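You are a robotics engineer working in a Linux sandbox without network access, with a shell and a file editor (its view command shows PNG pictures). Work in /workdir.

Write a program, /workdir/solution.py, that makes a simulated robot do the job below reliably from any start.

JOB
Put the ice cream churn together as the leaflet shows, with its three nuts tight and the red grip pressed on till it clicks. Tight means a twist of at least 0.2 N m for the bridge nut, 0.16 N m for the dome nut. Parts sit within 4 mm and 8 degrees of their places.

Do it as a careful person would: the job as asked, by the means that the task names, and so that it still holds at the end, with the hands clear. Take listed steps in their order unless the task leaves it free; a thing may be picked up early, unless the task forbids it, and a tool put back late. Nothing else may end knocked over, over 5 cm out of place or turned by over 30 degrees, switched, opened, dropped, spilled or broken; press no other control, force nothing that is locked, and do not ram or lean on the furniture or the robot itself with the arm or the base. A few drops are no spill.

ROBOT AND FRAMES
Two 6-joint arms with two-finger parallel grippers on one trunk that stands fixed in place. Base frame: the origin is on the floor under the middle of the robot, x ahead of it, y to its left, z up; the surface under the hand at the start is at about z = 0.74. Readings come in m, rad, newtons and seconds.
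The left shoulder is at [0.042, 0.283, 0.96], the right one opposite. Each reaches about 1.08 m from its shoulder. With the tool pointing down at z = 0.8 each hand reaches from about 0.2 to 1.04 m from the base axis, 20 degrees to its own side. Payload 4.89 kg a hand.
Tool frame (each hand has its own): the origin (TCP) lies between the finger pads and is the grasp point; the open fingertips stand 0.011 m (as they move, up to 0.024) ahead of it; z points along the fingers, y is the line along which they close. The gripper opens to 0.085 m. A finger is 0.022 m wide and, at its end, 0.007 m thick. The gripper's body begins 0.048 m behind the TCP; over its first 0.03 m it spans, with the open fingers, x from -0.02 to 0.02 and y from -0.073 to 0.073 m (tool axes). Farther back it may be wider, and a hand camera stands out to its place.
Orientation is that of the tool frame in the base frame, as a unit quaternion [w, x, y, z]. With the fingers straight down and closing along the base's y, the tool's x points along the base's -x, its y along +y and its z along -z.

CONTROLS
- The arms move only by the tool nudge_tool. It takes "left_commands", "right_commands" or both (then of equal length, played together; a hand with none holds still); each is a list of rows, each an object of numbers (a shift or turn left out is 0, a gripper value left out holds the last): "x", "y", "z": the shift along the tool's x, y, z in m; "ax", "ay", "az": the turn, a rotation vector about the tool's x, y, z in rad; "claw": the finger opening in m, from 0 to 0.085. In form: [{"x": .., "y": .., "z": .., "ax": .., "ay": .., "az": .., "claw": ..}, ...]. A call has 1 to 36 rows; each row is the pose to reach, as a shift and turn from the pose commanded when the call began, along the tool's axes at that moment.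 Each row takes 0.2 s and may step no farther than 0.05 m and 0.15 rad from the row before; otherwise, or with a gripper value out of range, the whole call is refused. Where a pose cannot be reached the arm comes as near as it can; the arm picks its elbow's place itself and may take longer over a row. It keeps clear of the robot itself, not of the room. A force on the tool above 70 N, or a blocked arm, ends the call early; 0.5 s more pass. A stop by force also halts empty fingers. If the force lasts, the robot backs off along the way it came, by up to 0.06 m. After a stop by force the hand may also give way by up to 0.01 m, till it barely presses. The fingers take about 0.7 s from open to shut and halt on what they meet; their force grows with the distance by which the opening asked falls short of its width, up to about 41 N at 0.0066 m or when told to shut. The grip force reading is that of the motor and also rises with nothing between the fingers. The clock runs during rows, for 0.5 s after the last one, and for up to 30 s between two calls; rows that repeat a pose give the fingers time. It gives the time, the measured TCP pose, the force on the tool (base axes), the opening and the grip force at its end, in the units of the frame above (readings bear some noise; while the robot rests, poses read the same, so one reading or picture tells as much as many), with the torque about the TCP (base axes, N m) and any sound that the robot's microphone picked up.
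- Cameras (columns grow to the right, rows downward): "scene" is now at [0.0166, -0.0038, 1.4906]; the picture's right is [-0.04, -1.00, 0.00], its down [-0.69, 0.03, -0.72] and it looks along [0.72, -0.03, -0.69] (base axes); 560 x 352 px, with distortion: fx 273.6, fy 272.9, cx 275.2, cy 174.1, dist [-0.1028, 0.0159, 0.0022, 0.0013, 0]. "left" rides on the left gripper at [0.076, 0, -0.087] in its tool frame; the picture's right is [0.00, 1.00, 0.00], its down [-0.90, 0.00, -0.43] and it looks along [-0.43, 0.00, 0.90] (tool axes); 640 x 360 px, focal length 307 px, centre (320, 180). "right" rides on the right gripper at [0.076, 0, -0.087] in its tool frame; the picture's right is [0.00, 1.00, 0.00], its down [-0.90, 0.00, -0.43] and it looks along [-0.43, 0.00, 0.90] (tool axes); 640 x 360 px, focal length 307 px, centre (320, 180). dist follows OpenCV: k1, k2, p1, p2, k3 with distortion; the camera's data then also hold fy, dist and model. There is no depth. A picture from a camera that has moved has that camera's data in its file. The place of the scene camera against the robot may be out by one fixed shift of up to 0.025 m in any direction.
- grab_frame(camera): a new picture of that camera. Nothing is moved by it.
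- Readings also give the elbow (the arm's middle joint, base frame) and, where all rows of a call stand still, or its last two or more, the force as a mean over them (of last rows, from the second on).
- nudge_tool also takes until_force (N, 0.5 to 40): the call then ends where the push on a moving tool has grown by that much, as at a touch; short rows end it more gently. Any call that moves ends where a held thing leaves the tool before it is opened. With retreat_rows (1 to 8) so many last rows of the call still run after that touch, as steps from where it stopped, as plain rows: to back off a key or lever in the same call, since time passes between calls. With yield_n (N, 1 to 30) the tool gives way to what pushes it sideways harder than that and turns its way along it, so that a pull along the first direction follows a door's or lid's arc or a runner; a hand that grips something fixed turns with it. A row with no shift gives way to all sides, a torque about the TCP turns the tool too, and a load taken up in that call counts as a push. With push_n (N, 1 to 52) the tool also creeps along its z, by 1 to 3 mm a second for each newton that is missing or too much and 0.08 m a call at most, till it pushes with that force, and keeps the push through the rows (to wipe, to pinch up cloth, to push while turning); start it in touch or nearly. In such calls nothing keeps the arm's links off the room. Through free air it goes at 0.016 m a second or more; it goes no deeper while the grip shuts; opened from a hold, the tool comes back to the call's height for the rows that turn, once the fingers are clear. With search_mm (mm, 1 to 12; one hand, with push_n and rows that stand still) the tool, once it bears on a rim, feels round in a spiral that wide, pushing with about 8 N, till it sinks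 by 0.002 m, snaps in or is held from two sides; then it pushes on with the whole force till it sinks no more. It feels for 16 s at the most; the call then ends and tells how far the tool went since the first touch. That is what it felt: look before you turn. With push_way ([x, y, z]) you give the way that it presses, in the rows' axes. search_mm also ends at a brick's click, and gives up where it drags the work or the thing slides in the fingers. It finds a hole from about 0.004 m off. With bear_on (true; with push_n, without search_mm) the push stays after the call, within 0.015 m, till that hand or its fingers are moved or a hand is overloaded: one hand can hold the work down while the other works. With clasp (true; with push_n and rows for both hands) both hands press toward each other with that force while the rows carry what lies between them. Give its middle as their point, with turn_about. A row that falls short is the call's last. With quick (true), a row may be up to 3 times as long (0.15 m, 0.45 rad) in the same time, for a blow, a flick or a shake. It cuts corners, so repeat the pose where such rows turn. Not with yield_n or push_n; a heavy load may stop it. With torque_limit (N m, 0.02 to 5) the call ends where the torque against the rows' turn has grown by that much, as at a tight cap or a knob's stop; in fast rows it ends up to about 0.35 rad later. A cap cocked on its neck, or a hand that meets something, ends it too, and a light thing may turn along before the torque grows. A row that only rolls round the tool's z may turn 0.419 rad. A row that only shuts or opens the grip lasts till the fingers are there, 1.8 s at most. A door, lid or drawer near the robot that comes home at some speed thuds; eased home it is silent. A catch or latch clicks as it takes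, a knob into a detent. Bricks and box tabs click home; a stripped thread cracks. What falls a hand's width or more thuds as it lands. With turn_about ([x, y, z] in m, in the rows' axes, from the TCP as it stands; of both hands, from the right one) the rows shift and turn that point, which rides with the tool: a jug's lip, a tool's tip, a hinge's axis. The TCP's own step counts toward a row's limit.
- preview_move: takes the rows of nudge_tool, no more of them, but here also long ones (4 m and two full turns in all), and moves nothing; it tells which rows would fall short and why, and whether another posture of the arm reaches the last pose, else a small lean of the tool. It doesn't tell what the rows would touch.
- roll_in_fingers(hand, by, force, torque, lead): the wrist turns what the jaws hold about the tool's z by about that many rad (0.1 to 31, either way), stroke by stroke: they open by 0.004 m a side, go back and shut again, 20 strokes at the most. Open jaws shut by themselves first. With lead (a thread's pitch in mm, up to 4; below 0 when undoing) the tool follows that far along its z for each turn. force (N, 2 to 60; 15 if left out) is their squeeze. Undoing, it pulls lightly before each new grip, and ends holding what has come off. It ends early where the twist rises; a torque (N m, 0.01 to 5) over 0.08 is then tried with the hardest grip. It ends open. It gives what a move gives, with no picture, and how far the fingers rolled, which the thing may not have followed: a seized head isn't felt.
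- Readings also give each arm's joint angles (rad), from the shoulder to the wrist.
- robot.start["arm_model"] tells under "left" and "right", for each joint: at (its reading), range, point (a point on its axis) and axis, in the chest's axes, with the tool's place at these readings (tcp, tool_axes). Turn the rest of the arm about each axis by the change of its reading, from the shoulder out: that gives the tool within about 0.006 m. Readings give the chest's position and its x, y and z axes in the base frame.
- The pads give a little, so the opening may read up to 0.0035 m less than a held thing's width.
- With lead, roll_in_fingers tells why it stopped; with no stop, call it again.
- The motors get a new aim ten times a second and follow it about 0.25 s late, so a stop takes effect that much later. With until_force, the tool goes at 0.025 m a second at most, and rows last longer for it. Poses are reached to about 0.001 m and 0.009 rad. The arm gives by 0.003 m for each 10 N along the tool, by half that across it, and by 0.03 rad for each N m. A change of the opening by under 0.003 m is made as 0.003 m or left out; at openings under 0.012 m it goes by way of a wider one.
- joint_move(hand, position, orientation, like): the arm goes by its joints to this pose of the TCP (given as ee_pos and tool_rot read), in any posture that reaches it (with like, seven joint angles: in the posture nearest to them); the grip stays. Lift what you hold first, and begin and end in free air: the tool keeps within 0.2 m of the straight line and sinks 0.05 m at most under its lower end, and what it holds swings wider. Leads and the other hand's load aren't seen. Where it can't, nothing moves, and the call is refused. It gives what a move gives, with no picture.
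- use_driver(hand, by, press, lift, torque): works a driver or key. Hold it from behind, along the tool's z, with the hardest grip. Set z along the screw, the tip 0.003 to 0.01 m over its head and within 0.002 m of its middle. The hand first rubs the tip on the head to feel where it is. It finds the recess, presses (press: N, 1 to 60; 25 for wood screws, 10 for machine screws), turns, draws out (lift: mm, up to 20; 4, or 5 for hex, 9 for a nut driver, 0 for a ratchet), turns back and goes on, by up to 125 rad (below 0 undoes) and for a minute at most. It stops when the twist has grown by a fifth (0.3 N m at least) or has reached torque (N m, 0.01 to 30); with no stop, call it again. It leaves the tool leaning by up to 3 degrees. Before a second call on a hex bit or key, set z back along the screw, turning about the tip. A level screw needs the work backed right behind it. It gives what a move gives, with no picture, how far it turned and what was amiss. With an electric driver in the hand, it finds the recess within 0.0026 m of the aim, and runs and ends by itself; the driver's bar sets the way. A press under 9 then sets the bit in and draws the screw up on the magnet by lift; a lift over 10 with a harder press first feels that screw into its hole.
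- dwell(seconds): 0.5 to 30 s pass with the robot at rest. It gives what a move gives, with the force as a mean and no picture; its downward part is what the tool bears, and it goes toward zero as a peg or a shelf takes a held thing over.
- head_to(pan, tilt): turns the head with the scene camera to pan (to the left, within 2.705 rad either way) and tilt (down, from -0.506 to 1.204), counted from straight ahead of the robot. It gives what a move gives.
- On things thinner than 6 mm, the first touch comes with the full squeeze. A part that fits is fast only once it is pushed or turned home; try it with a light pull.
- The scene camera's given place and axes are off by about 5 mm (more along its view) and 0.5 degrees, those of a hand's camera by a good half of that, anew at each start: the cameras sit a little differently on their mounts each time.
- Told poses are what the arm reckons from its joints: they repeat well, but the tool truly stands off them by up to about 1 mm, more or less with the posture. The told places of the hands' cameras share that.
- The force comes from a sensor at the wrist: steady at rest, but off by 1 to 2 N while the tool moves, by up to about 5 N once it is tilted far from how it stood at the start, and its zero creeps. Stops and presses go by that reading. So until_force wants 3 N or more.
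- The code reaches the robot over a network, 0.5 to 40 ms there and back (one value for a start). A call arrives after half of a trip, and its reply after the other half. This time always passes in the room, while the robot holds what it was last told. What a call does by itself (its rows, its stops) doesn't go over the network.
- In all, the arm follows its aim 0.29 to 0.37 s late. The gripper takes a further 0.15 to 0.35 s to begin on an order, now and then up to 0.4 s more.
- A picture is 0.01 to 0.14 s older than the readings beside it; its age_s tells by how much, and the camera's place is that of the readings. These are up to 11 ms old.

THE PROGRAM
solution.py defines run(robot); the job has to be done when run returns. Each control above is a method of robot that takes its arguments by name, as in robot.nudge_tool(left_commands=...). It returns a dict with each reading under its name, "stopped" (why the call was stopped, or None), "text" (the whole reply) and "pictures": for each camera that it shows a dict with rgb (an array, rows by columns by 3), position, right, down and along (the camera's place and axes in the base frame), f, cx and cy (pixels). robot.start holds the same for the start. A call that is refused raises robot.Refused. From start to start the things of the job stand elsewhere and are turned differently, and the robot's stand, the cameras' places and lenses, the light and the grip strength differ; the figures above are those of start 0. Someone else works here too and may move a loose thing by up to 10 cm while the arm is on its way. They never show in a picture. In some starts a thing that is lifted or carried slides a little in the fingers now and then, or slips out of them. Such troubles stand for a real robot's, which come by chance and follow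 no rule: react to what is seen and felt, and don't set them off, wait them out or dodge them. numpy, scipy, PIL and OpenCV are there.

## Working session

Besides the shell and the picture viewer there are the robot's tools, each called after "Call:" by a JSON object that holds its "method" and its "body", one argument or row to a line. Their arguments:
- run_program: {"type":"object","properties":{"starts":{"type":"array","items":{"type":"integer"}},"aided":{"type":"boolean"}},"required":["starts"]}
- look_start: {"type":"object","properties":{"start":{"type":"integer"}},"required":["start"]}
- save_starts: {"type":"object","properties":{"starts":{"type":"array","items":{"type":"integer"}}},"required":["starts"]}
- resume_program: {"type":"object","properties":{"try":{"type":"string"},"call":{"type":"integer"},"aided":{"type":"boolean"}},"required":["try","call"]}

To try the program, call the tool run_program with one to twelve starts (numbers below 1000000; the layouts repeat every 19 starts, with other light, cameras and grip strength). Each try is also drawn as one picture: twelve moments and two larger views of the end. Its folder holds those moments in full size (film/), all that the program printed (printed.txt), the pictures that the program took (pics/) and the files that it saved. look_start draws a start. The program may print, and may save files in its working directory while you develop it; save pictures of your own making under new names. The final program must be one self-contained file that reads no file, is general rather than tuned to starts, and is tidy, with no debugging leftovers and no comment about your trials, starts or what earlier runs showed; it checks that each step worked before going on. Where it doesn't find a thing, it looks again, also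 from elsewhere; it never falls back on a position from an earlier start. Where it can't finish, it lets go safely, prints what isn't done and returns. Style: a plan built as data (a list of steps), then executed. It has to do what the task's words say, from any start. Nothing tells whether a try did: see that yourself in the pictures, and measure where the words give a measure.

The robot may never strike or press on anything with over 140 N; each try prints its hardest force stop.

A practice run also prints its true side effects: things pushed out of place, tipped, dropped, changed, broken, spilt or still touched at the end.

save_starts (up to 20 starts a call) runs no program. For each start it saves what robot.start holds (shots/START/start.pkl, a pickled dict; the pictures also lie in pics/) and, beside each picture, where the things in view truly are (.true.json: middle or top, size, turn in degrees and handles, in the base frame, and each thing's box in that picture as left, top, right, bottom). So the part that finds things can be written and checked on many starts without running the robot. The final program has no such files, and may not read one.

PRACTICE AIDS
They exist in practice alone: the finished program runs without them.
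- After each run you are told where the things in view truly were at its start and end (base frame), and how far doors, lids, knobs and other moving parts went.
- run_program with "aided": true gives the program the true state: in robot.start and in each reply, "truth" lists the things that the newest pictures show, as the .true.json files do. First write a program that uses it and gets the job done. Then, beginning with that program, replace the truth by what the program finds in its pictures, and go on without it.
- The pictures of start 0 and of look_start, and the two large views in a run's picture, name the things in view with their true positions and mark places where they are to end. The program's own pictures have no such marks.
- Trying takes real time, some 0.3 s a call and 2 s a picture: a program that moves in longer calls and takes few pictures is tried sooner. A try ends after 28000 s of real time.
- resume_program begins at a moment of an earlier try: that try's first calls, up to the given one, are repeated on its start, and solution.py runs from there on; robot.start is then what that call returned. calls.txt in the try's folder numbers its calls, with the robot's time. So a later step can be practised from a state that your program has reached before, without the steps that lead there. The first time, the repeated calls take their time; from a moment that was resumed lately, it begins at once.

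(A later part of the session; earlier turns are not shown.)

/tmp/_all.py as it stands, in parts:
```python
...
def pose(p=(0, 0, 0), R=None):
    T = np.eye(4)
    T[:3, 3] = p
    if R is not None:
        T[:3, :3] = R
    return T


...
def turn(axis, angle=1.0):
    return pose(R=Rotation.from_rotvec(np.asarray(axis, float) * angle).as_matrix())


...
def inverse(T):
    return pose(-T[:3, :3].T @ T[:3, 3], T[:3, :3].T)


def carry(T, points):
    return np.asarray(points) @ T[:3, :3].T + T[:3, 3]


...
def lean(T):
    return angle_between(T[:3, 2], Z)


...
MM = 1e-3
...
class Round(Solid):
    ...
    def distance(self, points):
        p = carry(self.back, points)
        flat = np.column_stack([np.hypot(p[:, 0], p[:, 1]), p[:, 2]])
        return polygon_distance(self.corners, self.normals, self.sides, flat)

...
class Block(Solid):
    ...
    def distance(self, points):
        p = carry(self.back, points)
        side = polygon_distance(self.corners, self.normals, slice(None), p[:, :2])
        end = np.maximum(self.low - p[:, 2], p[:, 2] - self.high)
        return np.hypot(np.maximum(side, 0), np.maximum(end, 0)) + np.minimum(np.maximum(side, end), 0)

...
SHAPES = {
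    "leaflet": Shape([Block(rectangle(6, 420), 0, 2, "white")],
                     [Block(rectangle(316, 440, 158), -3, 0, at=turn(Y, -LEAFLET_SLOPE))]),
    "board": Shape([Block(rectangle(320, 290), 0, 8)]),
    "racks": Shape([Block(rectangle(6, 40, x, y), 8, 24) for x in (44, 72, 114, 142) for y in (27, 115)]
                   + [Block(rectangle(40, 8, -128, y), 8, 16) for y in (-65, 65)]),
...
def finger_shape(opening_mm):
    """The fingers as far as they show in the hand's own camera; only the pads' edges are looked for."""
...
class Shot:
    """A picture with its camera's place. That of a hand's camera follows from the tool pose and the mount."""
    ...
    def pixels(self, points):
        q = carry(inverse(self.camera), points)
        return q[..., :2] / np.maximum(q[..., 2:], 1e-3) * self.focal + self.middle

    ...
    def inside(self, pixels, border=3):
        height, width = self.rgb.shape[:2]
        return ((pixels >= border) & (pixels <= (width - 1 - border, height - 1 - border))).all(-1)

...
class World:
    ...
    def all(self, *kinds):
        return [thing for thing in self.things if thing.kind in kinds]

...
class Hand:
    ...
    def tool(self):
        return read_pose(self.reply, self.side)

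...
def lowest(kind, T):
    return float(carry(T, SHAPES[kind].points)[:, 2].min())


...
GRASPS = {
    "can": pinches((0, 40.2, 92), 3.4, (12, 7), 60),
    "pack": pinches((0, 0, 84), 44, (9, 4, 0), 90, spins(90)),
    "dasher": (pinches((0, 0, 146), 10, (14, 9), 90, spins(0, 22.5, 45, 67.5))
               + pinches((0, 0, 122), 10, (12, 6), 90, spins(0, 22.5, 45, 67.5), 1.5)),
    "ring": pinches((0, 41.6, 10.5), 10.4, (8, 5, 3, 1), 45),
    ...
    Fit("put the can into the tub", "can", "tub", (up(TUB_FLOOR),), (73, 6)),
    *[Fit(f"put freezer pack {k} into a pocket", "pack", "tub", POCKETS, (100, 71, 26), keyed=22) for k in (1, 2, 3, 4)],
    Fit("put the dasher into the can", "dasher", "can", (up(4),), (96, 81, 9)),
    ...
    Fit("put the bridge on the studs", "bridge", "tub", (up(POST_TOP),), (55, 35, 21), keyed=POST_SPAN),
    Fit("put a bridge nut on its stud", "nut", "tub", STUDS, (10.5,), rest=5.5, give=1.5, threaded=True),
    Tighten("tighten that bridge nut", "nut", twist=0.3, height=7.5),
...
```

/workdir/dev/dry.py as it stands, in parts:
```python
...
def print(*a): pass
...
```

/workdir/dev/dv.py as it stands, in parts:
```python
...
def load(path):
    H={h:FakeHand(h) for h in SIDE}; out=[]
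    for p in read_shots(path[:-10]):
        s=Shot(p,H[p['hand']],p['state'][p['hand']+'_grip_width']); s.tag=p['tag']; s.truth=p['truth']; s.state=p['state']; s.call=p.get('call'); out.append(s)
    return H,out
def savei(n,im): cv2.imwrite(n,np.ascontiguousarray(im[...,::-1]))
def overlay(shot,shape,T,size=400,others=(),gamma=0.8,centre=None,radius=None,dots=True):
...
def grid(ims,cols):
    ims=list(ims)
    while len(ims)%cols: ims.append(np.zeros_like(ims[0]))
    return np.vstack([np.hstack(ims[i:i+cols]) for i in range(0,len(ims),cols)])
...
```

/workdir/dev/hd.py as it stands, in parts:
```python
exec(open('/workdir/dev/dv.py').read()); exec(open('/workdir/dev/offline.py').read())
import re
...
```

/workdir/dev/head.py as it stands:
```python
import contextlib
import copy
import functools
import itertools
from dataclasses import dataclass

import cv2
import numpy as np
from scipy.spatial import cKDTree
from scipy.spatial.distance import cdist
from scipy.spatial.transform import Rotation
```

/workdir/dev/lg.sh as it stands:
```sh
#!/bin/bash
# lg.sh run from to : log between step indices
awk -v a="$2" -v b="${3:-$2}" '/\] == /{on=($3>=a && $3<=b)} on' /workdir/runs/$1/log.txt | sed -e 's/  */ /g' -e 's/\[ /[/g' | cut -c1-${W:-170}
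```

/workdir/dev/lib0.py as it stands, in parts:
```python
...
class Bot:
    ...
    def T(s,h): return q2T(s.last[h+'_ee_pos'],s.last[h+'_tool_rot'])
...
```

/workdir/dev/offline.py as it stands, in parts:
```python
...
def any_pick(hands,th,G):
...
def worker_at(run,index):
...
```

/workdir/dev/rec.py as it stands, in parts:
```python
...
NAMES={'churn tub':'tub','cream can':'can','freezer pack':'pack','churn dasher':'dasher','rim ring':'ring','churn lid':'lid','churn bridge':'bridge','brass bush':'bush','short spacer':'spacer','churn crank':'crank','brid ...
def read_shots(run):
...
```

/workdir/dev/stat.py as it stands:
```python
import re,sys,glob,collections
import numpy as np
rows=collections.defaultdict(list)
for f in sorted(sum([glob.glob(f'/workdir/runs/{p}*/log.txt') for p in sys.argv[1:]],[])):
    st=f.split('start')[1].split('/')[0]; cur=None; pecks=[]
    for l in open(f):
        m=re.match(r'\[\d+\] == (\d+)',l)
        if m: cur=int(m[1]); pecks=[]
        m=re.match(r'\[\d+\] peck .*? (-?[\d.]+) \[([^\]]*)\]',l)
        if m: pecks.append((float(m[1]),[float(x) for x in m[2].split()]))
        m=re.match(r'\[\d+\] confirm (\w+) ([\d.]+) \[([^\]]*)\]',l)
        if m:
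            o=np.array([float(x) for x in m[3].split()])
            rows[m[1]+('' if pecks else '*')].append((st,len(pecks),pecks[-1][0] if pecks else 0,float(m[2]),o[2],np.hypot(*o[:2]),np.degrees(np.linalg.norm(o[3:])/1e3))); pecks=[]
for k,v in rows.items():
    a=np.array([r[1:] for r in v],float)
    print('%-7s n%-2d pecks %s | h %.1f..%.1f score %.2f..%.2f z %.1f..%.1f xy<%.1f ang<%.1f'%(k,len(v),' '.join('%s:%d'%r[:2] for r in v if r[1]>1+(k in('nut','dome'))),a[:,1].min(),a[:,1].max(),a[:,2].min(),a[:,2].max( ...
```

View /workdir/v/a.png

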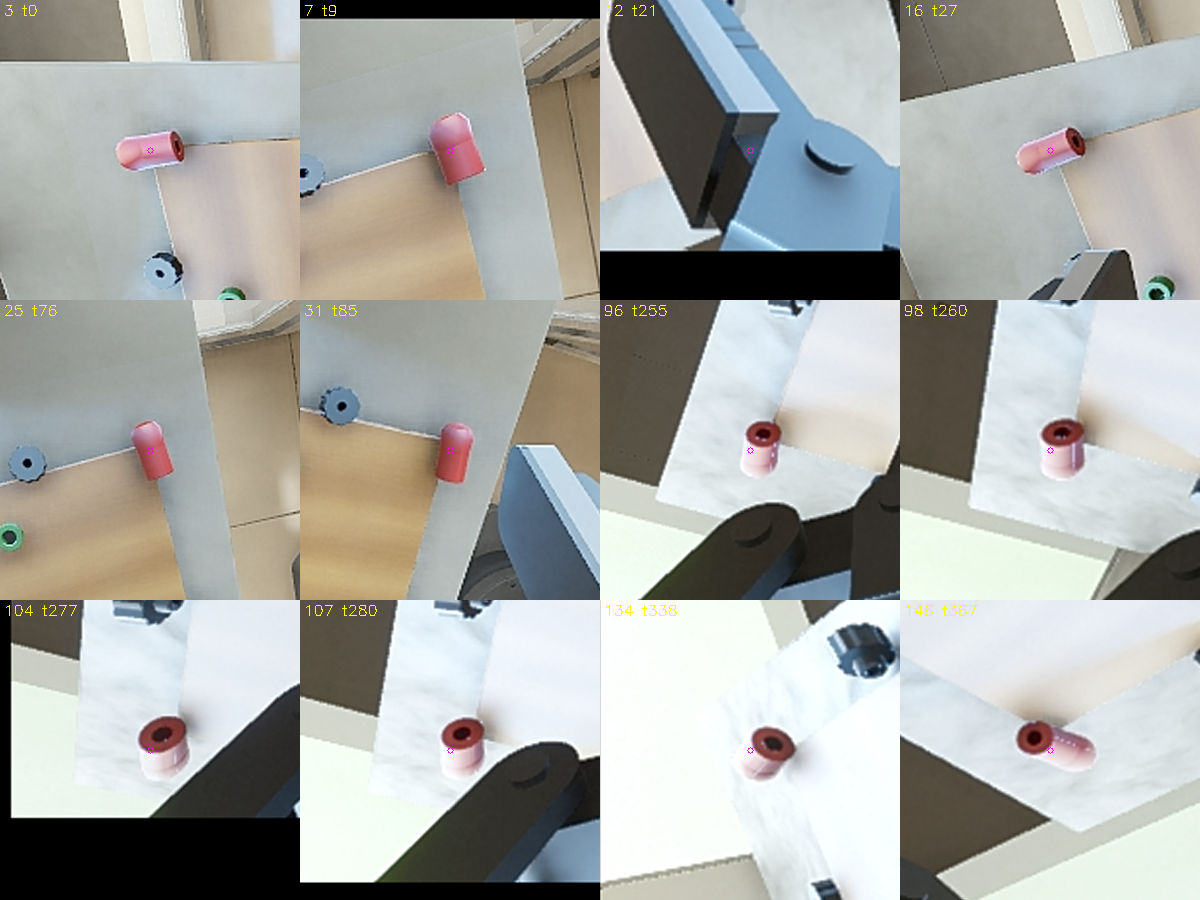

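View /workdir/v/b.png

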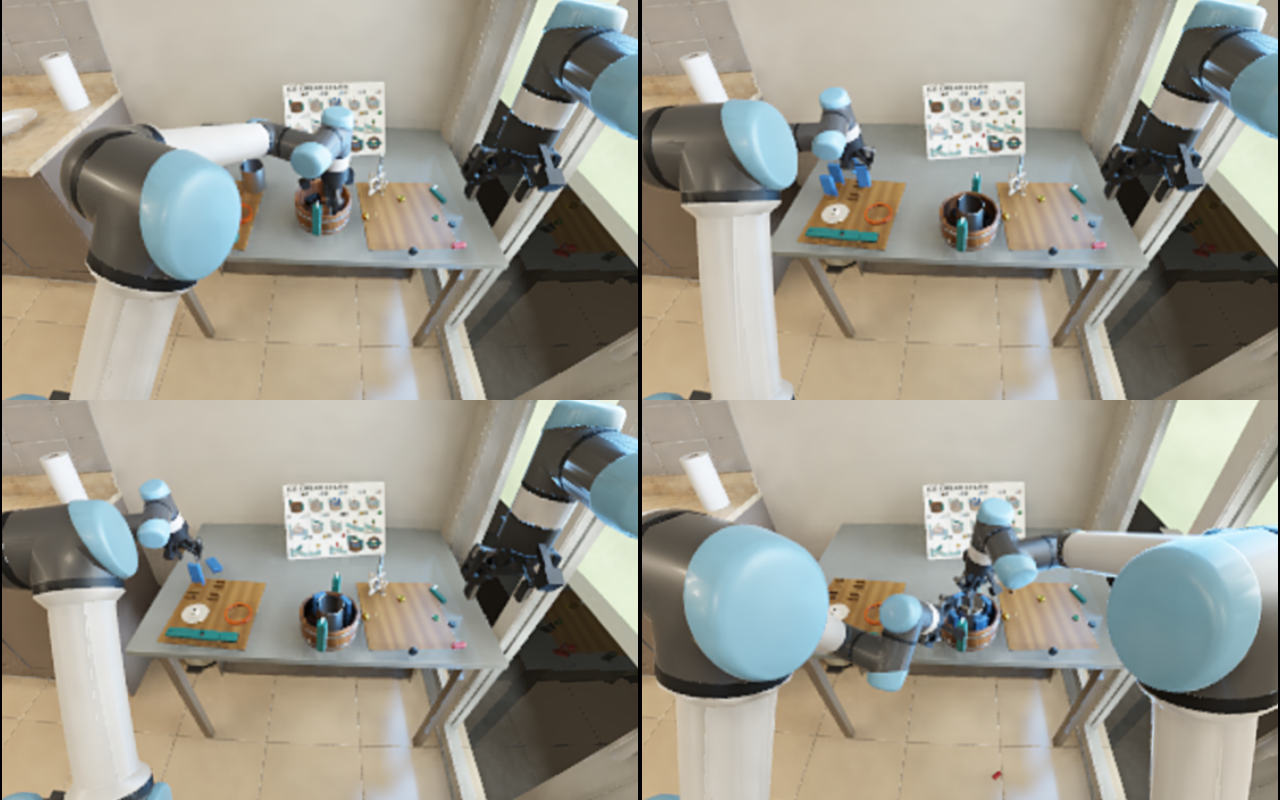

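```bash
cd /workdir; export OMP_NUM_THREADS=1; cat > /tmp/t.py <<'EOF'
exec(open('/workdir/dev/dv.py').read()); exec(open('/workdir/dev/offline.py').read())
w=worker_at('018_start58',2); H={h.side:h for h in w.hands}; ims=[]
g=w.world.all('grip')[0]; c=g.centre; print(g.T[:3,2],np.degrees(lean(g.T)),lowest('grip',g.T))
for p in read_shots('018_start58'):
    if p['hand']=='scene' or p['call']>300: continue
    s=Shot(p,H[p['hand']],p['state'][p['hand']+'_grip_width'])
    if s.inside(s.pixels(c),10) and carry(inverse(s.camera),c)[2]>0:
        im=overlay(s,g.shape,g.T,240,radius=.05,dots=True); cv2.putText(im,'%d t%.0f'%(p['call'],p['state']['t']),(3,15),0,.5,(0,0,255)); ims.append(im)
print(len(ims)); savei('v/a.png',grid(ims[:20],5))
for r in sorted(glob.glob('runs/01[468]*/state2.pkl')):
    d=pickle.load(open(r,'rb')); st=int(r.split('start')[1].split('/')[0]); out=[]
    for t in d['things']:
        if t['kind'] in GRASPS and t['kind'] not in('pack','bridge') and lean(t['T'])>.5:
            cc=carry(t['T'],SHAPES[t['kind']].centre); out.append('%s %d ahead %.3f z %.3f'%(t['kind'],np.degrees(lean(t['T'])),carry(inverse(d['table']),cc)[0],cc[2]))
    print(st%19,st,' | '.join(out))
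EOF
python3 /tmp/t.py | sort -n
```

```text
0 38 grip 88 ahead 0.178 z 0.758
[ 0.137 -0.99   0.02 ] 88.83496537565402 0.7468180990547924
1 58 grip 88 ahead 0.057 z 0.758 | nut 89 ahead 0.036 z 0.751
2 59 grip 87 ahead 0.277 z 0.759
3 60 grip 86 ahead 0.339 z 0.758
4 42 dasher 90 ahead 0.485 z 0.770 | grip 85 ahead 0.099 z 0.760
5 62 grip 85 ahead 0.007 z 0.751
6 63 grip 86 ahead 0.151 z 0.758
7 64 grip 85 ahead 0.154 z 0.759
8 65 grip 87 ahead 0.190 z 0.758 | dome 29 ahead 0.263 z 0.756
9 47 grip 89 ahead 0.284 z 0.759 | nut 97 ahead 0.060 z 0.759
10 29 grip 88 ahead 0.108 z 0.760
10 48 grip 88 ahead 0.107 z 0.759 | nut 46 ahead 0.035 z 0.751
11 30 grip 87 ahead 0.112 z 0.759
12 31 grip 86 ahead 0.236 z 0.759 | dome 76 ahead 0.386 z 0.750 | nut 45 ahead 0.032 z 0.752
12 50 grip 86 ahead 0.236 z 0.759 | bush 89 ahead 0.383 z 0.751 | nut 42 ahead 0.031 z 0.750
13 32 grip 86 ahead 0.078 z 0.758 | dome 108 ahead 0.023 z 0.755
13 51 grip 86 ahead 0.077 z 0.759 | bush 88 ahead 0.025 z 0.753
14 33 grip 88 ahead 0.171 z 0.758 | spacer 31 ahead 0.279 z 0.749
15 34 grip 88 ahead 0.226 z 0.758 | nut 41 ahead 0.030 z 0.750
15 53 grip 86 ahead 0.226 z 0.759 | nut 42 ahead 0.029 z 0.750
16 35 grip 87 ahead 0.233 z 0.759
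16 54 grip 88 ahead 0.234 z 0.758
17 36 grip 85 ahead 0.106 z 0.759 | bush 85 ahead 0.139 z 0.750
17 55 grip 87 ahead 0.106 z 0.760 | bush 88 ahead 0.140 z 0.753
18 37 grip 88 ahead 0.254 z 0.760 | nut 41 ahead 0.035 z 0.752
20
```

View /workdir/v/a.png

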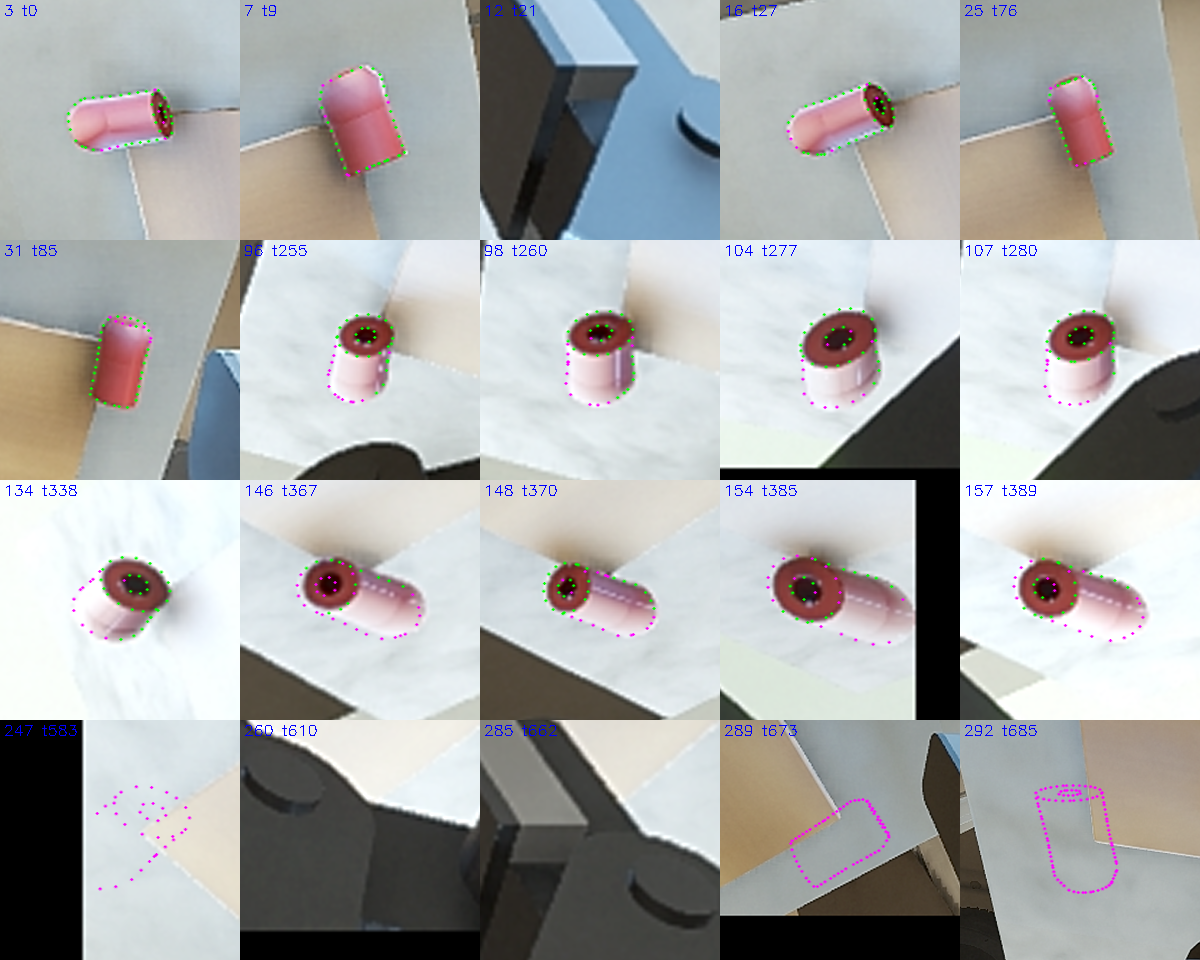

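```bash
cd /workdir; export OMP_NUM_THREADS=1; cat > /tmp/t.py <<'EOF'
exec(open('/workdir/dev/dv.py').read()); exec(open('/workdir/dev/offline.py').read())
w=worker_at('018_start62','trouble462'); H={h.side:h for h in w.hands}; ims=[]
g=w.world.all('bridge')[0]; print(g.T, any_pick(w.hands,g,GRASPS['bridge']))
for p in read_shots('018_start62'):
    if p['call'] in (457,460,462):
        s=Shot(p,H[p['hand']],p['state'][p['hand']+'_grip_width']); ims.append(overlay(s,g.shape,g.T,400,radius=.15))
savei('v/a.png',grid(ims,3))
EOF
python3 /tmp/t.py; python3 dev/stat.py 018 | cut -c1-250; grep -h "TROUBLE\|TEXT\|LOST" runs/018_start{53,54,55,59,60,63,64,65}/log.txt | cut -c1-220
```

```text
[[-0.188 -0.982 -0.011  0.677]
 [ 0.981 -0.187 -0.04   0.178]
 [ 0.037 -0.018  0.999  0.752]
 [ 0.     0.     0.     1.   ]] blocked: -3mm grip[ -5. -27.  18.] ['racks'] | -3mm grip[ -5. -27.  18.] ['racks'] | -3mm grip[ -5. -27.  22.] ['racks']
can     n10 pecks  | h -0.1..0.9 score 0.63..0.80 z -0.4..0.6 xy<1.2 ang<0.4
pack    n40 pecks 53:2 54:2 54:2 59:6 62:2 63:12 | h -1.0..7.2 score 0.47..0.73 z -3.6..2.0 xy<2.3 ang<2.8
dasher  n10 pecks  | h 0.3..1.9 score 0.38..0.50 z 0.8..2.3 xy<0.8 ang<0.4
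ring    n10 pecks 60:2 62:36 64:15 | h 0.5..3.3 score 0.63..0.77 z -0.0..1.5 xy<1.9 ang<0.3
lid     n10 pecks  | h -1.1..0.7 score 0.64..0.75 z -2.1..0.4 xy<0.9 ang<1.8
bridge  n9  pecks 63:2 | h -0.2..1.7 score 0.61..0.73 z -0.7..1.0 xy<1.3 ang<2.8
nut     n18 pecks 58:4 58:5 60:3 | h 4.0..7.7 score 0.41..0.53 z 0.0..2.4 xy<0.8 ang<1.8
nut*    n18 pecks  | h 0.0..0.0 score 0.40..0.52 z -0.6..1.3 xy<1.3 ang<2.3
bush    n9  pecks 59:4 65:2 | h 0.5..1.5 score 0.55..0.64 z 0.1..1.9 xy<1.2 ang<6.1
spacer  n9  pecks  | h -0.3..1.9 score 0.50..0.61 z 0.8..2.2 xy<1.0 ang<5.9
crank   n9  pecks  | h -0.1..1.7 score 0.53..0.63 z -2.6..-1.2 xy<3.2 ang<7.6
dome    n9  pecks 54:3 55:3 58:4 63:5 | h 6.5..9.2 score 0.46..0.52 z -0.2..1.0 xy<1.7 ang<4.9
dome*   n9  pecks  | h 0.0..0.0 score 0.37..0.51 z -0.3..1.7 xy<2.7 ang<5.8
grip    n8  pecks 55:2 | h 0.9..3.4 score 0.50..0.73 z -2.8..0.7 xy<1.1 ang<1.2
grip*   n8  pecks  | h 0.0..0.0 score 0.54..0.67 z -0.9..0.7 xy<2.8 ang<2.0
[112] LOST {'stopped': 'stopped in row 6 (left hand): the held thing left the tool; the commanded pose is now the measured one', 't': 252.7}
[112] TROUBLE the pack has slipped out of the fingers
[129] LOST {'stopped': 'stopped in row 6 (left hand): the held thing left the tool; the commanded pose is now the measured one', 't': 280.3}
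[129] TROUBLE the pack has slipped out of the fingers
[612] TEXT nudge_tool heard: snap ['t', 'heard']
[566] TEXT nudge_tool heard: snap ['t', 'heard']
[255] LOST {'stopped': 'stopped in row 7 (left hand): the held thing left the tool; the commanded pose is now the measured one', 't': 581.4}
[255] TROUBLE the ring has slipped out of the fingers
[658] TEXT nudge_tool heard: snap ['t', 'heard']
[569] TEXT nudge_tool heard: snap ['t', 'heard']
[303] LOST {'stopped': 'stopped in row 6 (left hand): the held thing left the tool; the commanded pose is now the measured one', 't': 660.5}
[303] TROUBLE the bridge has slipped out of the fingers
[612] TEXT nudge_tool heard: snap ['t', 'heard']
[115] TEXT nudge_tool left hand out of reach, approached as far as the arm can: row 25 (row 25: the arm would meet the robot's body; short by 0.011 m and 0.052 rad) ['t']
[115] TROUBLE the left hand fell short of its goal
[649] TEXT nudge_tool heard: snap ['t', 'heard']
[642] TEXT nudge_tool heard: snap ['t', 'heard']
[233] TEXT nudge_tool heard: thud ['stopped', 't', 'heard']
[233] LOST {'stopped': 'stopped in row 10 (left hand): the held thing left the tool; the commanded pose is now the measured one', 't': 530.5, 'heard': 'thud'}
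[233] TROUBLE the ring has slipped out of the fingers
[592] TEXT nudge_tool heard: snap ['t', 'heard']
```

View /workdir/v/a.png

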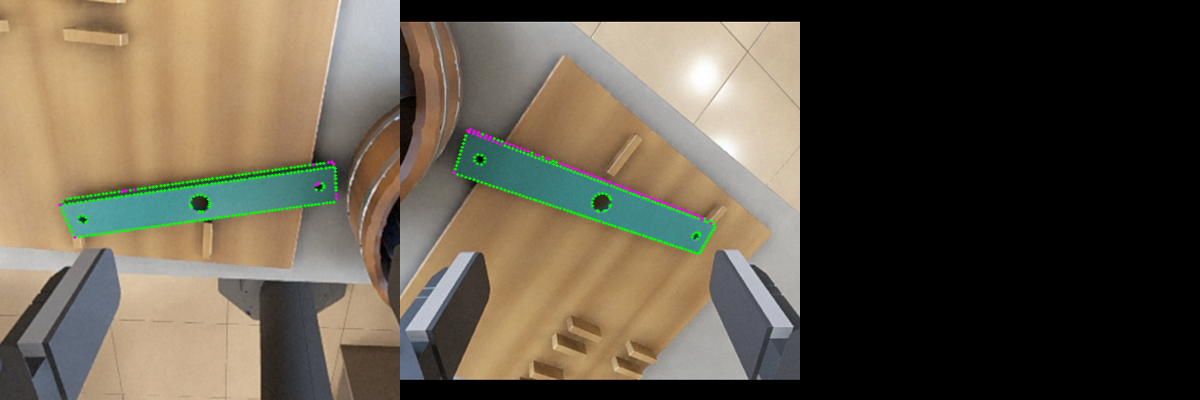

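```bash
cd /workdir; W=130 dev/lg.sh 018_start62 8 8 | head -48; W=130 dev/lg.sh 018_start62 8 8 | tail -8
```

```text
[227] == 8 put the rim ring on the can real 815 sim 499
[231] locate ring 0.15 0.63 [0.727 0.137 0.7549] 0 0.7489
[231] move left 0.7 [30, 30]
[233] pregrasp ring 0.57 [0. -0.1 -0. 1.8 -2.3 -0.4]
[236] gripped None 8.8 10.4 [-0.6 0.4 -0.7 3.5 -3.1 -2.6] [-0.1 0.1 -0.4]
[244] hold ring 0.36 [2.4 -0.1 -2.1 3.9 13.9 5.9] firm 0.35 old 0.22
[244] seat can 0.77 [0.5 -0.1 0.1 1.8 0.8 0. ] [0.6961 -0.0371 0.7546]
[247] peck row 28 (left): F 12.3 [0.7 -0.3 0. -5.6 -6.6 4. ] [-0.4 0.6 0.3]
[248] hold ring 0.51 [1.8 -0.6 -1.4 31.8 52.4 -17.8] firm 0.29 old 0.23
[251] peck row 10 (left): F 6.8 [-0.2 -0.1 0. -1.1 0. -1.4] [0.3 -1.1 0.2]
[252] hold ring 0.58 [0. -0.1 0.1 1.1 0.8 -1.2] firm 0.58 old 0.56
[255] peck row 7 (left): F 5.7 [0.8 -0.9 0. -0.5 -0. -3.3] [0.4 -0.3 0.3]
[256] hold ring 0.59 [0.1 -0.1 0.1 1.1 1.8 -0.9] firm 0.59 old 0.55
[259] peck row 5 (left): F 7.4 [-0.4 0.7 0. -1.1 0. -1.4] [1.3 -0.2 0.8]
[260] hold ring 0.54 [0.1 -0.1 0.1 0.3 2.1 -0.5] firm 0.54 old 0.51
[263] peck row 6 (left): F 7.4 [-1.4 1.4 0. -1.1 -3.9 3. ] [1.3 -0.2 0. ]
[264] hold ring 0.52 [0.1 -0.1 0.2 0.3 2.2 -0.6] firm 0.52 old 0.49
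[267] peck row 6 (left): F 7.5 [1.3 1. 0. 2.1 0. 1.9] [0.6 0.5 0.6]
[268] hold ring 0.54 [-0. -0.1 -0. 4. 1.8 -3. ] firm 0.54 old 0.51
[271] peck row 4 (left): F 9.8 [1.3 -2. 0. 2.1 0. 1.9] [0.9 0.5 0.5]
[272] hold ring 0.59 [0.1 -0.1 -0. 3.7 4. -2.4] firm 0.59 old 0.56
[275] peck row 6 (left): F 10.0 [-0.9 -1.4 0. -0.2 -2.1 1.1] [0.7 0.3 0.3]
[276] hold ring 0.57 [0. -0.1 0. 3.2 3.5 -2.4] firm 0.57 old 0.55
[279] peck row 6 (left): F 9.6 [1.8 -0.4 0. 4.3 1.6 2.5] [0.8 0.4 0.2]
[280] hold ring 0.59 [0. -0.2 -0.1 5.9 5.7 -4. ] firm 0.59 old 0.51
[283] peck row 7 (left): F 9.8 [-2.5 2.2 0. -5.6 -5.1 -2.8] [0.1 0.2 0.2]
[284] hold ring 0.57 [0.1 -0. 0. 1.4 2.4 -0.9] firm 0.57 old 0.56
[291] hold ring 0.62 [-0.1 -0.1 0.3 -1.3 1.8 -0.5] firm 0.62 old 0.59
[291] seat can 0.83 [0. 0.2 -0.2 -0.3 -0.1 0. ] [0.6961 -0.0369 0.7544]
[294] peck row 32 (left): F 7.2 [0.2 -0.1 0. 1.2 -2.2 2.4] [0.9 -0.2 1. ]
[295] hold ring 0.55 [0.1 0. -0.2 1.7 0. -0.1] firm 0.55 old 0.56
[298] peck row 5 (left): F 9.2 [-0.7 2.1 0. -6.3 3.2 -4.4] [-0.2 0.2 0.5]
[299] hold ring 0.56 [-0.2 -0. -0.9 13.3 -3.7 -6.8] firm 0.56 old 0.33
[302] peck row 7 (left): F 10.1 [-2.8 0.5 0. -1.4 1.7 2.2] [0.8 0.4 0.6]
[303] hold ring 0.55 [0. -0. 0.1 1. 2.7 -0.9] firm 0.55 old 0.54
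[306] peck row 7 (left): F 9.8 [2.8 -2. 0. -2.9 3.9 1.6] [0.2 0.1 0.8]
[307] hold ring 0.59 [0.1 0. 0.2 -0.7 3.9 0.1] firm 0.59 old 0.54
[310] peck row 8 (left): F 7.5 [0.8 2.2 0. -4.7 -6.7 1.1] [0.5 0.2 0.6]
[311] hold ring 0.5 [-0.6 -0.2 -1.2 28.5 6.5 -19.6] firm 0.34 old 0.18
[314] peck row 4 (left): F 9.9 [0.1 -2.2 0. 0.6 -1.7 2.7] [0.3 0.4 -0.2]
[315] hold ring 0.59 [0. 0. 0.2 -1.7 1.1 0.4] firm 0.59 old 0.55
[318] peck row 6 (left): F 9.9 [1.1 -2.9 0. -3.9 -0.9 -9.5] [0.3 0.1 0.7]
[319] hold ring 0.6 [0.1 0. 0.2 -1.6 2.8 0.7] firm 0.6 old 0.55
[322] peck row 6 (left): F 9.9 [2.4 -0.4 0. -6.5 1.6 0.2] [0.6 0. 0.8]
[323] hold ring 0.6 [0. 0. 0.2 -1.8 3.1 0.7] firm 0.6 old 0.54
[326] peck row 7 (left): F 9.9 [-2.5 -0.5 0. -2. -5.7 1.7] [0.6 0.1 0.1]
[327] hold ring 0.56 [0. -0. 0.2 -0.3 2.4 -0.2] firm 0.56 old 0.53
[330] peck row 7 (left): F 10.1 [-3.6 1.6 0. -5.4 -3.1 0.5] [0.1 0.3 0. ]
[397] hold ring 0.5 [0. 0. 0.1 -3.3 -1.8 2.2] firm 0.5 old 0.47
[400] peck row 6 (left): F 6.5 [-3.3 -0.7 0. 2.2 -5.8 -1.4] [2.8 0.2 1.2]
[401] hold ring 0.53 [0.1 0.1 0.3 -6.8 -1.8 4.3] firm 0.53 old 0.4
[404] peck row 6 (left): F 4.7 [-0.5 -3.2 0. 5.3 1.4 -2.3] [-0.2 1.1 -1.2]
[405] hold ring 0.56 [0.6 0.1 0.2 -7.9 -0.3 7.9] firm 0.56 old 0.28
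[408] peck row 7 (left): F 3.3 [0.7 -4. 0. -0.5 0.4 -5.4] [-0.5 2. -0.1]
[409] hold ring 0.58 [0.2 0.1 0.3 -7.5 -0.1 5.4] firm 0.58 old 0.39
[414] confirm ring 0.65 [-1.5 -1.1 0.5 -1.8 -1. 0. ]
```

```bash
cd /workdir; export OMP_NUM_THREADS=1; cat > dev/tr.py <<'EOF'
# tr.py run from to kind... : true poses at each picture
exec(open('/workdir/dev/dv.py').read())
run,a,b=sys.argv[1],int(sys.argv[2]),int(sys.argv[3])
for p in read_shots(run):
    if a<=p['call']<=b:
        out=[]
        for t in p['truth'] or []:
            if NAMES.get(t['name']) in sys.argv[4:]:
                if t['name'] in('freezer pack','bridge nut') and np.linalg.norm(np.subtract(t['centre'],p['state'][p['hand']+'_ee_pos']))>.06: continue
                out.append('%s %s tilt %.1f yaw %.0f'%(NAMES[t['name']],' '.join('%.1f'%(x*1e3) for x in t['centre']),t['tilt'],t['yaw']))
        print(p['call'],' | '.join(out))
EOF
python3 dev/tr.py 018_start62 235 420 ring can | awk 'NR<22 || NR%4==0'
```

```text
241 can 696.0 -37.0 804.0 tilt 0.0 yaw -109 | ring 661.0 -128.0 941.0 tilt 0.0 yaw 35
243 can 696.0 -37.0 804.0 tilt 0.0 yaw -109 | ring 696.0 -24.0 942.0 tilt 4.0 yaw 32
248 can 696.0 -37.0 804.0 tilt 0.0 yaw -109 | ring 695.0 -37.0 863.0 tilt 3.0 yaw 32
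252 can 697.0 -37.0 804.0 tilt 0.0 yaw -109 | ring 696.0 -38.0 858.0 tilt 0.0 yaw 32
256 can 697.0 -37.0 804.0 tilt 0.0 yaw -109 | ring 697.0 -38.0 856.0 tilt 0.0 yaw 32
260 can 697.0 -37.0 804.0 tilt 0.0 yaw -109 | ring 696.0 -37.0 858.0 tilt 0.0 yaw 32
264 can 696.0 -37.0 804.0 tilt 1.0 yaw -109 | ring 695.0 -36.0 858.0 tilt 0.0 yaw 32
268 can 696.0 -37.0 804.0 tilt 0.0 yaw -109 | ring 697.0 -37.0 858.0 tilt 0.0 yaw 32
272 can 696.0 -37.0 804.0 tilt 0.0 yaw -109 | ring 697.0 -39.0 861.0 tilt 0.0 yaw 32
276 can 696.0 -37.0 804.0 tilt 0.0 yaw -109 | ring 696.0 -39.0 861.0 tilt 0.0 yaw 32
280 can 696.0 -37.0 804.0 tilt 0.0 yaw -109 | ring 698.0 -38.0 860.0 tilt 1.0 yaw 32
284 can 696.0 -37.0 804.0 tilt 0.0 yaw -109 | ring 693.0 -35.0 860.0 tilt 0.0 yaw 32
288 can 696.0 -37.0 804.0 tilt 0.0 yaw -109 | ring 657.0 -129.0 936.0 tilt 0.0 yaw 32
290 can 696.0 -37.0 804.0 tilt 0.0 yaw -109 | ring 694.0 -25.0 942.0 tilt 0.0 yaw 32
295 can 696.0 -37.0 804.0 tilt 0.0 yaw -109 | ring 696.0 -37.0 858.0 tilt 0.0 yaw 32
299 can 696.0 -37.0 804.0 tilt 0.0 yaw -109 | ring 695.0 -35.0 861.0 tilt 1.0 yaw 32
303 can 696.0 -37.0 804.0 tilt 0.0 yaw -109 | ring 693.0 -36.0 861.0 tilt 0.0 yaw 32
307 can 696.0 -37.0 804.0 tilt 0.0 yaw -109 | ring 699.0 -39.0 860.0 tilt 0.0 yaw 32
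311 can 696.0 -37.0 804.0 tilt 0.0 yaw -109 | ring 697.0 -35.0 860.0 tilt 2.0 yaw 32
315 can 696.0 -37.0 804.0 tilt 0.0 yaw -109 | ring 696.0 -39.0 860.0 tilt 0.0 yaw 32
319 can 696.0 -37.0 804.0 tilt 0.0 yaw -109 | ring 698.0 -40.0 860.0 tilt 0.0 yaw 32
331 can 696.0 -37.0 804.0 tilt 0.0 yaw -109 | ring 693.0 -36.0 860.0 tilt 0.0 yaw 32
346 can 697.0 -38.0 804.0 tilt 0.0 yaw -108 | ring 699.0 -39.0 860.0 tilt 1.0 yaw 32
362 can 697.0 -38.0 804.0 tilt 0.0 yaw -108 | ring 697.0 -36.0 859.0 tilt 2.0 yaw 32
378 can 697.0 -38.0 804.0 tilt 0.0 yaw -108 | ring 692.0 -34.0 860.0 tilt 0.0 yaw 31
393 can 696.0 -38.0 805.0 tilt 1.0 yaw -108 | ring 695.0 -39.0 857.0 tilt 1.0 yaw 32
409 can 697.0 -39.0 805.0 tilt 2.0 yaw -104 | ring 698.0 -42.0 854.0 tilt 1.0 yaw 31
418 can 696.0 -38.0 804.0 tilt 0.0 yaw -104 | ring 696.0 -39.0 851.0 tilt 0.0 yaw 27
```

```bash
cd /workdir; export OMP_NUM_THREADS=1; cat > /tmp/t.py <<'EOF'
exec(open('/workdir/dev/dv.py').read()); exec(open('/workdir/dev/offline.py').read())
def look(run,calls):
  w=worker_at(run,8); H={h.side:h for h in w.hands}; ims=[]
  for p in read_shots(run):
    if p['call'] in calls:
        h=H[p['hand']]; s=Shot(p,h,p['state'][p['hand']+'_grip_width']); tool=s.tool
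        pads=np.vstack([so.samples[:,0] for so in finger_shape(round(s.opening/MM)).solids]); P=carry(tool,pads)
        out=[]
        for t in p['truth']:
            k=NAMES.get(t['name'])
            if k in('pack','can','ring'):
                R=turn(Z,np.radians(t['yaw'])); T=pose(np.array(t['centre'])-R[:3,:3]@SHAPES[k].centre,R[:3,:3])
                d=SHAPES[k].distance(carry(inverse(T),P)); i=d.argmin()
                if d[i]<.01: out.append('%s %.1f at %s'%(k,d[i]*1e3,np.round(pads[i]*1e3)))
                if k=='ring': RT=T
        print(p['call'],'lowest finger %.1f'%(P[:,2].min()*1e3),'tool in ring',np.round(carry(inverse(RT),tool[:3,3])*1e3,1),out)
        ims.append(s.rgb)
  return ims
ims=look('018_start62',(252,256,260,268,295,409))
savei('v/a.png',grid([ims[2],ims[5]],2))
EOF
python3 /tmp/t.py; W=130 dev/lg.sh 018_start64 8 8 | grep -v hold; python3 dev/tr.py 018_start64 215 300 ring can | head -22
```

```text
252 lowest finger 853.4 tool in ring [28.4 32.5 27.4] ['can 2.1 at [11. -4. 23.]', 'ring -1.3 at [-7. -4. 25.]']
256 lowest finger 852.5 tool in ring [27.8 31.7 28.5] ['can 2.7 at [11. -4. 22.]', 'ring -1.2 at [-6. -4. 25.]']
260 lowest finger 854.1 tool in ring [28.2 32.5 28.1] ['can 1.3 at [10. -4. 24.]', 'ring -1.4 at [-6. -4. 25.]']
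268 lowest finger 854.1 tool in ring [28.3 32.5 28.2] ['can 0.7 at [10. -4. 24.]', 'ring -1.4 at [-6. -4. 25.]']
295 lowest finger 854.0 tool in ring [28.1 32.5 28. ] ['can 0.9 at [10. -4. 24.]', 'ring -1.4 at [-6. -4. 25.]']
409 lowest finger 850.7 tool in ring [26.7 32.1 29. ] ['can 2.5 at [11.  4. 19.]', 'ring -1.2 at [-3. -4. 25.]']
[219] == 8 put the rim ring on the can real 839 sim 491
[223] locate ring 0.27 0.67 [0.7938 0.2099 0.7546] 0 0.7486
[223] move left 0.7 [30, 30]
[225] pregrasp ring 0.67 [0.1 0.1 -0.3 -1.1 0.1 0.4]
[228] gripped None 8.1 10.4 [0.2 0.6 0.5 -3.4 -6.6 -4.3] [0. 0.4 0.3]
[235] seat can 0.81 [-0.4 0.6 0.5 0.2 1.1 -0. ] [0.6961 -0.0545 0.7541]
[238] peck row 33 (left): F 5.1 [0.8 -0.9 0. -2. -0.2 -0.9] [0.6 -0.9 0.9]
[242] peck row 5 (left): F 6.7 [-0.6 0.6 0. -2. -0.2 -0.9] [0.3 -0.1 1.3]
[246] peck row 7 (left): F 4.7 [0.4 -0.5 0. 3.3 -0. 2.7] [0.3 -0.7 0.9]
[250] peck row 7 (left): F 4.6 [-0.4 -0.9 0. 0.7 -6.3 10.3] [1.2 -0.1 1.5]
[254] peck row 7 (left): F 5.2 [1.1 -0. 0. -5.1 1.5 2.2] [0.3 -0.7 1.5]
[258] peck row 6 (left): F 4.9 [-1.4 0.1 0. 1.5 -3.2 -0.1] [1.2 -0.2 1.3]
[262] peck row 5 (left): F 6.7 [-1.5 1.9 0. 0.1 -3.1 -2.6] [1.6 -0.4 1.4]
[266] peck row 6 (left): F 6.4 [0.1 0.9 0. 0.1 5.1 -0.5] [0. 0. 1.9]
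[270] peck row 6 (left): F 5.2 [1.7 -1.1 0. 2. -3.2 -2.1] [-0.7 0.9 0.5]
[274] peck row 6 (left): F 5.7 [-2.1 -0.1 0. -0.6 3.2 1.4] [0.8 -0.4 0.2]
[282] seat can 0.81 [-0.4 -0.2 0.5 -0.5 -0.6 0. ] [0.6957 -0.0547 0.754 ]
[285] peck row 32 (left): F 6.1 [-0. 0.1 0. 3.9 2. 2.7] [0.4 0.3 0.3]
[289] peck row 7 (left): F 4.8 [1.8 -1.3 0. -2.1 2.5 -5.2] [0.3 -0.7 0.7]
[293] peck row 6 (left): F 4.8 [2.8 -0.6 0. -1.7 -3.9 -1. ] [0.4 -0.3 1.3]
[297] peck row 7 (left): F 5.0 [1.7 0.5 0. -3.6 -3.8 -1.5] [0.1 -1. -0.5]
[301] peck row 9 (left): F 1.3 [-1.3 0.8 0. -1.2 -1.6 5.4] [1. -1.1 0.1]
[307] confirm ring 0.72 [-1. 0.4 0.9 -1.8 -0.7 0. ]
217 can 698.0 -55.0 804.0 tilt 0.0 yaw 102 | ring 795.0 210.0 754.0 tilt 0.0 yaw -76
219 can 698.0 -55.0 804.0 tilt 0.0 yaw 102 | ring 795.0 210.0 754.0 tilt 0.0 yaw -76
221 can 698.0 -55.0 804.0 tilt 0.0 yaw 102 | ring 795.0 210.0 754.0 tilt 0.0 yaw -76
223 can 698.0 -55.0 804.0 tilt 0.0 yaw 102 | ring 795.0 210.0 754.0 tilt 0.0 yaw -76
225 can 698.0 -55.0 804.0 tilt 0.0 yaw 102 | ring 795.0 210.0 754.0 tilt 0.0 yaw -76
232 can 698.0 -55.0 804.0 tilt 0.0 yaw 102 | ring 683.0 -155.0 936.0 tilt 2.0 yaw -85
234 can 698.0 -55.0 804.0 tilt 0.0 yaw 102 | ring 697.0 -46.0 936.0 tilt 2.0 yaw -85
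239 can 697.0 -55.0 804.0 tilt 0.0 yaw 102 | ring 697.0 -56.0 856.0 tilt 0.0 yaw -84
243 can 697.0 -54.0 804.0 tilt 0.0 yaw 101 | ring 696.0 -54.0 857.0 tilt 0.0 yaw -84
247 can 697.0 -54.0 804.0 tilt 0.0 yaw 101 | ring 697.0 -56.0 855.0 tilt 0.0 yaw -84
251 can 697.0 -54.0 804.0 tilt 0.0 yaw 100 | ring 696.0 -56.0 855.0 tilt 1.0 yaw -84
255 can 697.0 -54.0 804.0 tilt 1.0 yaw 100 | ring 698.0 -55.0 855.0 tilt 0.0 yaw -84
259 can 697.0 -54.0 804.0 tilt 1.0 yaw 99 | ring 695.0 -55.0 855.0 tilt 0.0 yaw -84
263 can 697.0 -54.0 804.0 tilt 0.0 yaw 99 | ring 695.0 -53.0 857.0 tilt 0.0 yaw -84
267 can 697.0 -54.0 804.0 tilt 0.0 yaw 99 | ring 697.0 -54.0 857.0 tilt 0.0 yaw -84
271 can 697.0 -55.0 804.0 tilt 0.0 yaw 99 | ring 698.0 -56.0 855.0 tilt 0.0 yaw -85
275 can 697.0 -55.0 804.0 tilt 1.0 yaw 98 | ring 695.0 -55.0 856.0 tilt 0.0 yaw -84
279 can 697.0 -55.0 804.0 tilt 0.0 yaw 98 | ring 683.0 -155.0 934.0 tilt 0.0 yaw -84
281 can 697.0 -55.0 804.0 tilt 0.0 yaw 98 | ring 696.0 -46.0 938.0 tilt 0.0 yaw -84
286 can 697.0 -55.0 804.0 tilt 0.0 yaw 98 | ring 696.0 -55.0 857.0 tilt 0.0 yaw -84
290 can 697.0 -55.0 804.0 tilt 0.0 yaw 99 | ring 698.0 -56.0 855.0 tilt 0.0 yaw -85
294 can 699.0 -54.0 804.0 tilt 0.0 yaw 100 | ring 699.0 -56.0 855.0 tilt 0.0 yaw -85
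```

View /workdir/v/a.png

```text
The path /workdir/v/a.png does not exist. Please provide a valid path.
```

```bash
cd /workdir; for r in runs/01[468]_*; do n=$(basename $r); W=200 dev/lg.sh $n 8 8 2>/dev/null | awk -v n=$n '/move/{printf "%s move %s %s %s%s ", n,$3,$4,$5,$6} /gripped/{printf "w %s ",$4} /peck/{p++; h=h" "$7} /LOST/{printf "LOST "} END{print "pecks",p,substr(h,1,60)}'; done
```

```text
pecks  
014_start30 move left 0.7 [30,30] w 9.4 pecks 1  0.9
014_start31 move right 0.7 [30,30] w 8.4 pecks 1  0.2
pecks  
014_start33 move left 0.7 [30,30] w 9.2 pecks 4  3.2 2.3 3.6 0.8
014_start38 move left 0.7 [30,30] w 9.7 pecks 1  0.4
pecks  
pecks  
016_start36 move left 0.7 [30,30] w 9.6 pecks 9  10.6 10.9 10.3 10.8 10.8 1.5 2.2 2.2 1.8
016_start37 move left 0.0 [30,30] w 10.1 pecks 8  2.2 2.1 2.7 2.4 2.6 2.2 2.5 1.9
pecks  
016_start42 move left 0.7 [30,30] w 8.3 pecks 3  7.9 9.4 1.5
pecks  
016_start48 move left 0.7 [30,30] w 8.9 LOST 016_start48 move left 0.7 [30,30] w 9.6 pecks 80  4.2 4.5 3.0 3.3 2.9 3.4 3.4 2.4 2.6 3.5 2.1 2.7 2.9 2.3 3.3
016_start50 move left 0.7 [30,30] w 8.6 pecks 1  0.8
016_start51 move left 1.4 [30,30] w 8.0 pecks 1  1.2
018_start53 move left 0.7 [30,30] w 8.4 pecks 1  0.5
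018_start54 move right 0.7 [30,30] w 9.6 pecks 1  1.1
018_start55 move left 0.7 [30,30] w 8.5 LOST 018_start55 move left 0.7 [30,30] w 9.2 pecks 1  1.1
018_start58 move left 0.7 [30,30] w 10.0 pecks 1  0.9
018_start59 move right 0.7 [30,30] w 9.5 pecks 1  0.9
018_start60 move left 0.7 [30,30] w 8.7 pecks 2  7.5 1.0
018_start62 move left 0.7 [30,30] w 8.8 pecks 36  12.3 6.8 5.7 7.4 7.4 7.5 9.8 10.0 9.6 9.8 7.2 9.2 10.1 9.8 
018_start63 move left 0.7 [30,30] w 9.6 pecks 1  1.2
018_start64 move left 0.7 [30,30] w 8.1 pecks 15  5.1 6.7 4.7 4.6 5.2 4.9 6.7 6.4 5.2 5.7 6.1 4.8 4.8 5.0 1.3
018_start65 move left 1.4 [30,30] w 9.2 LOST 018_start65 move left 1.4 [30,30] w 8.0 pecks 1  1.8
```

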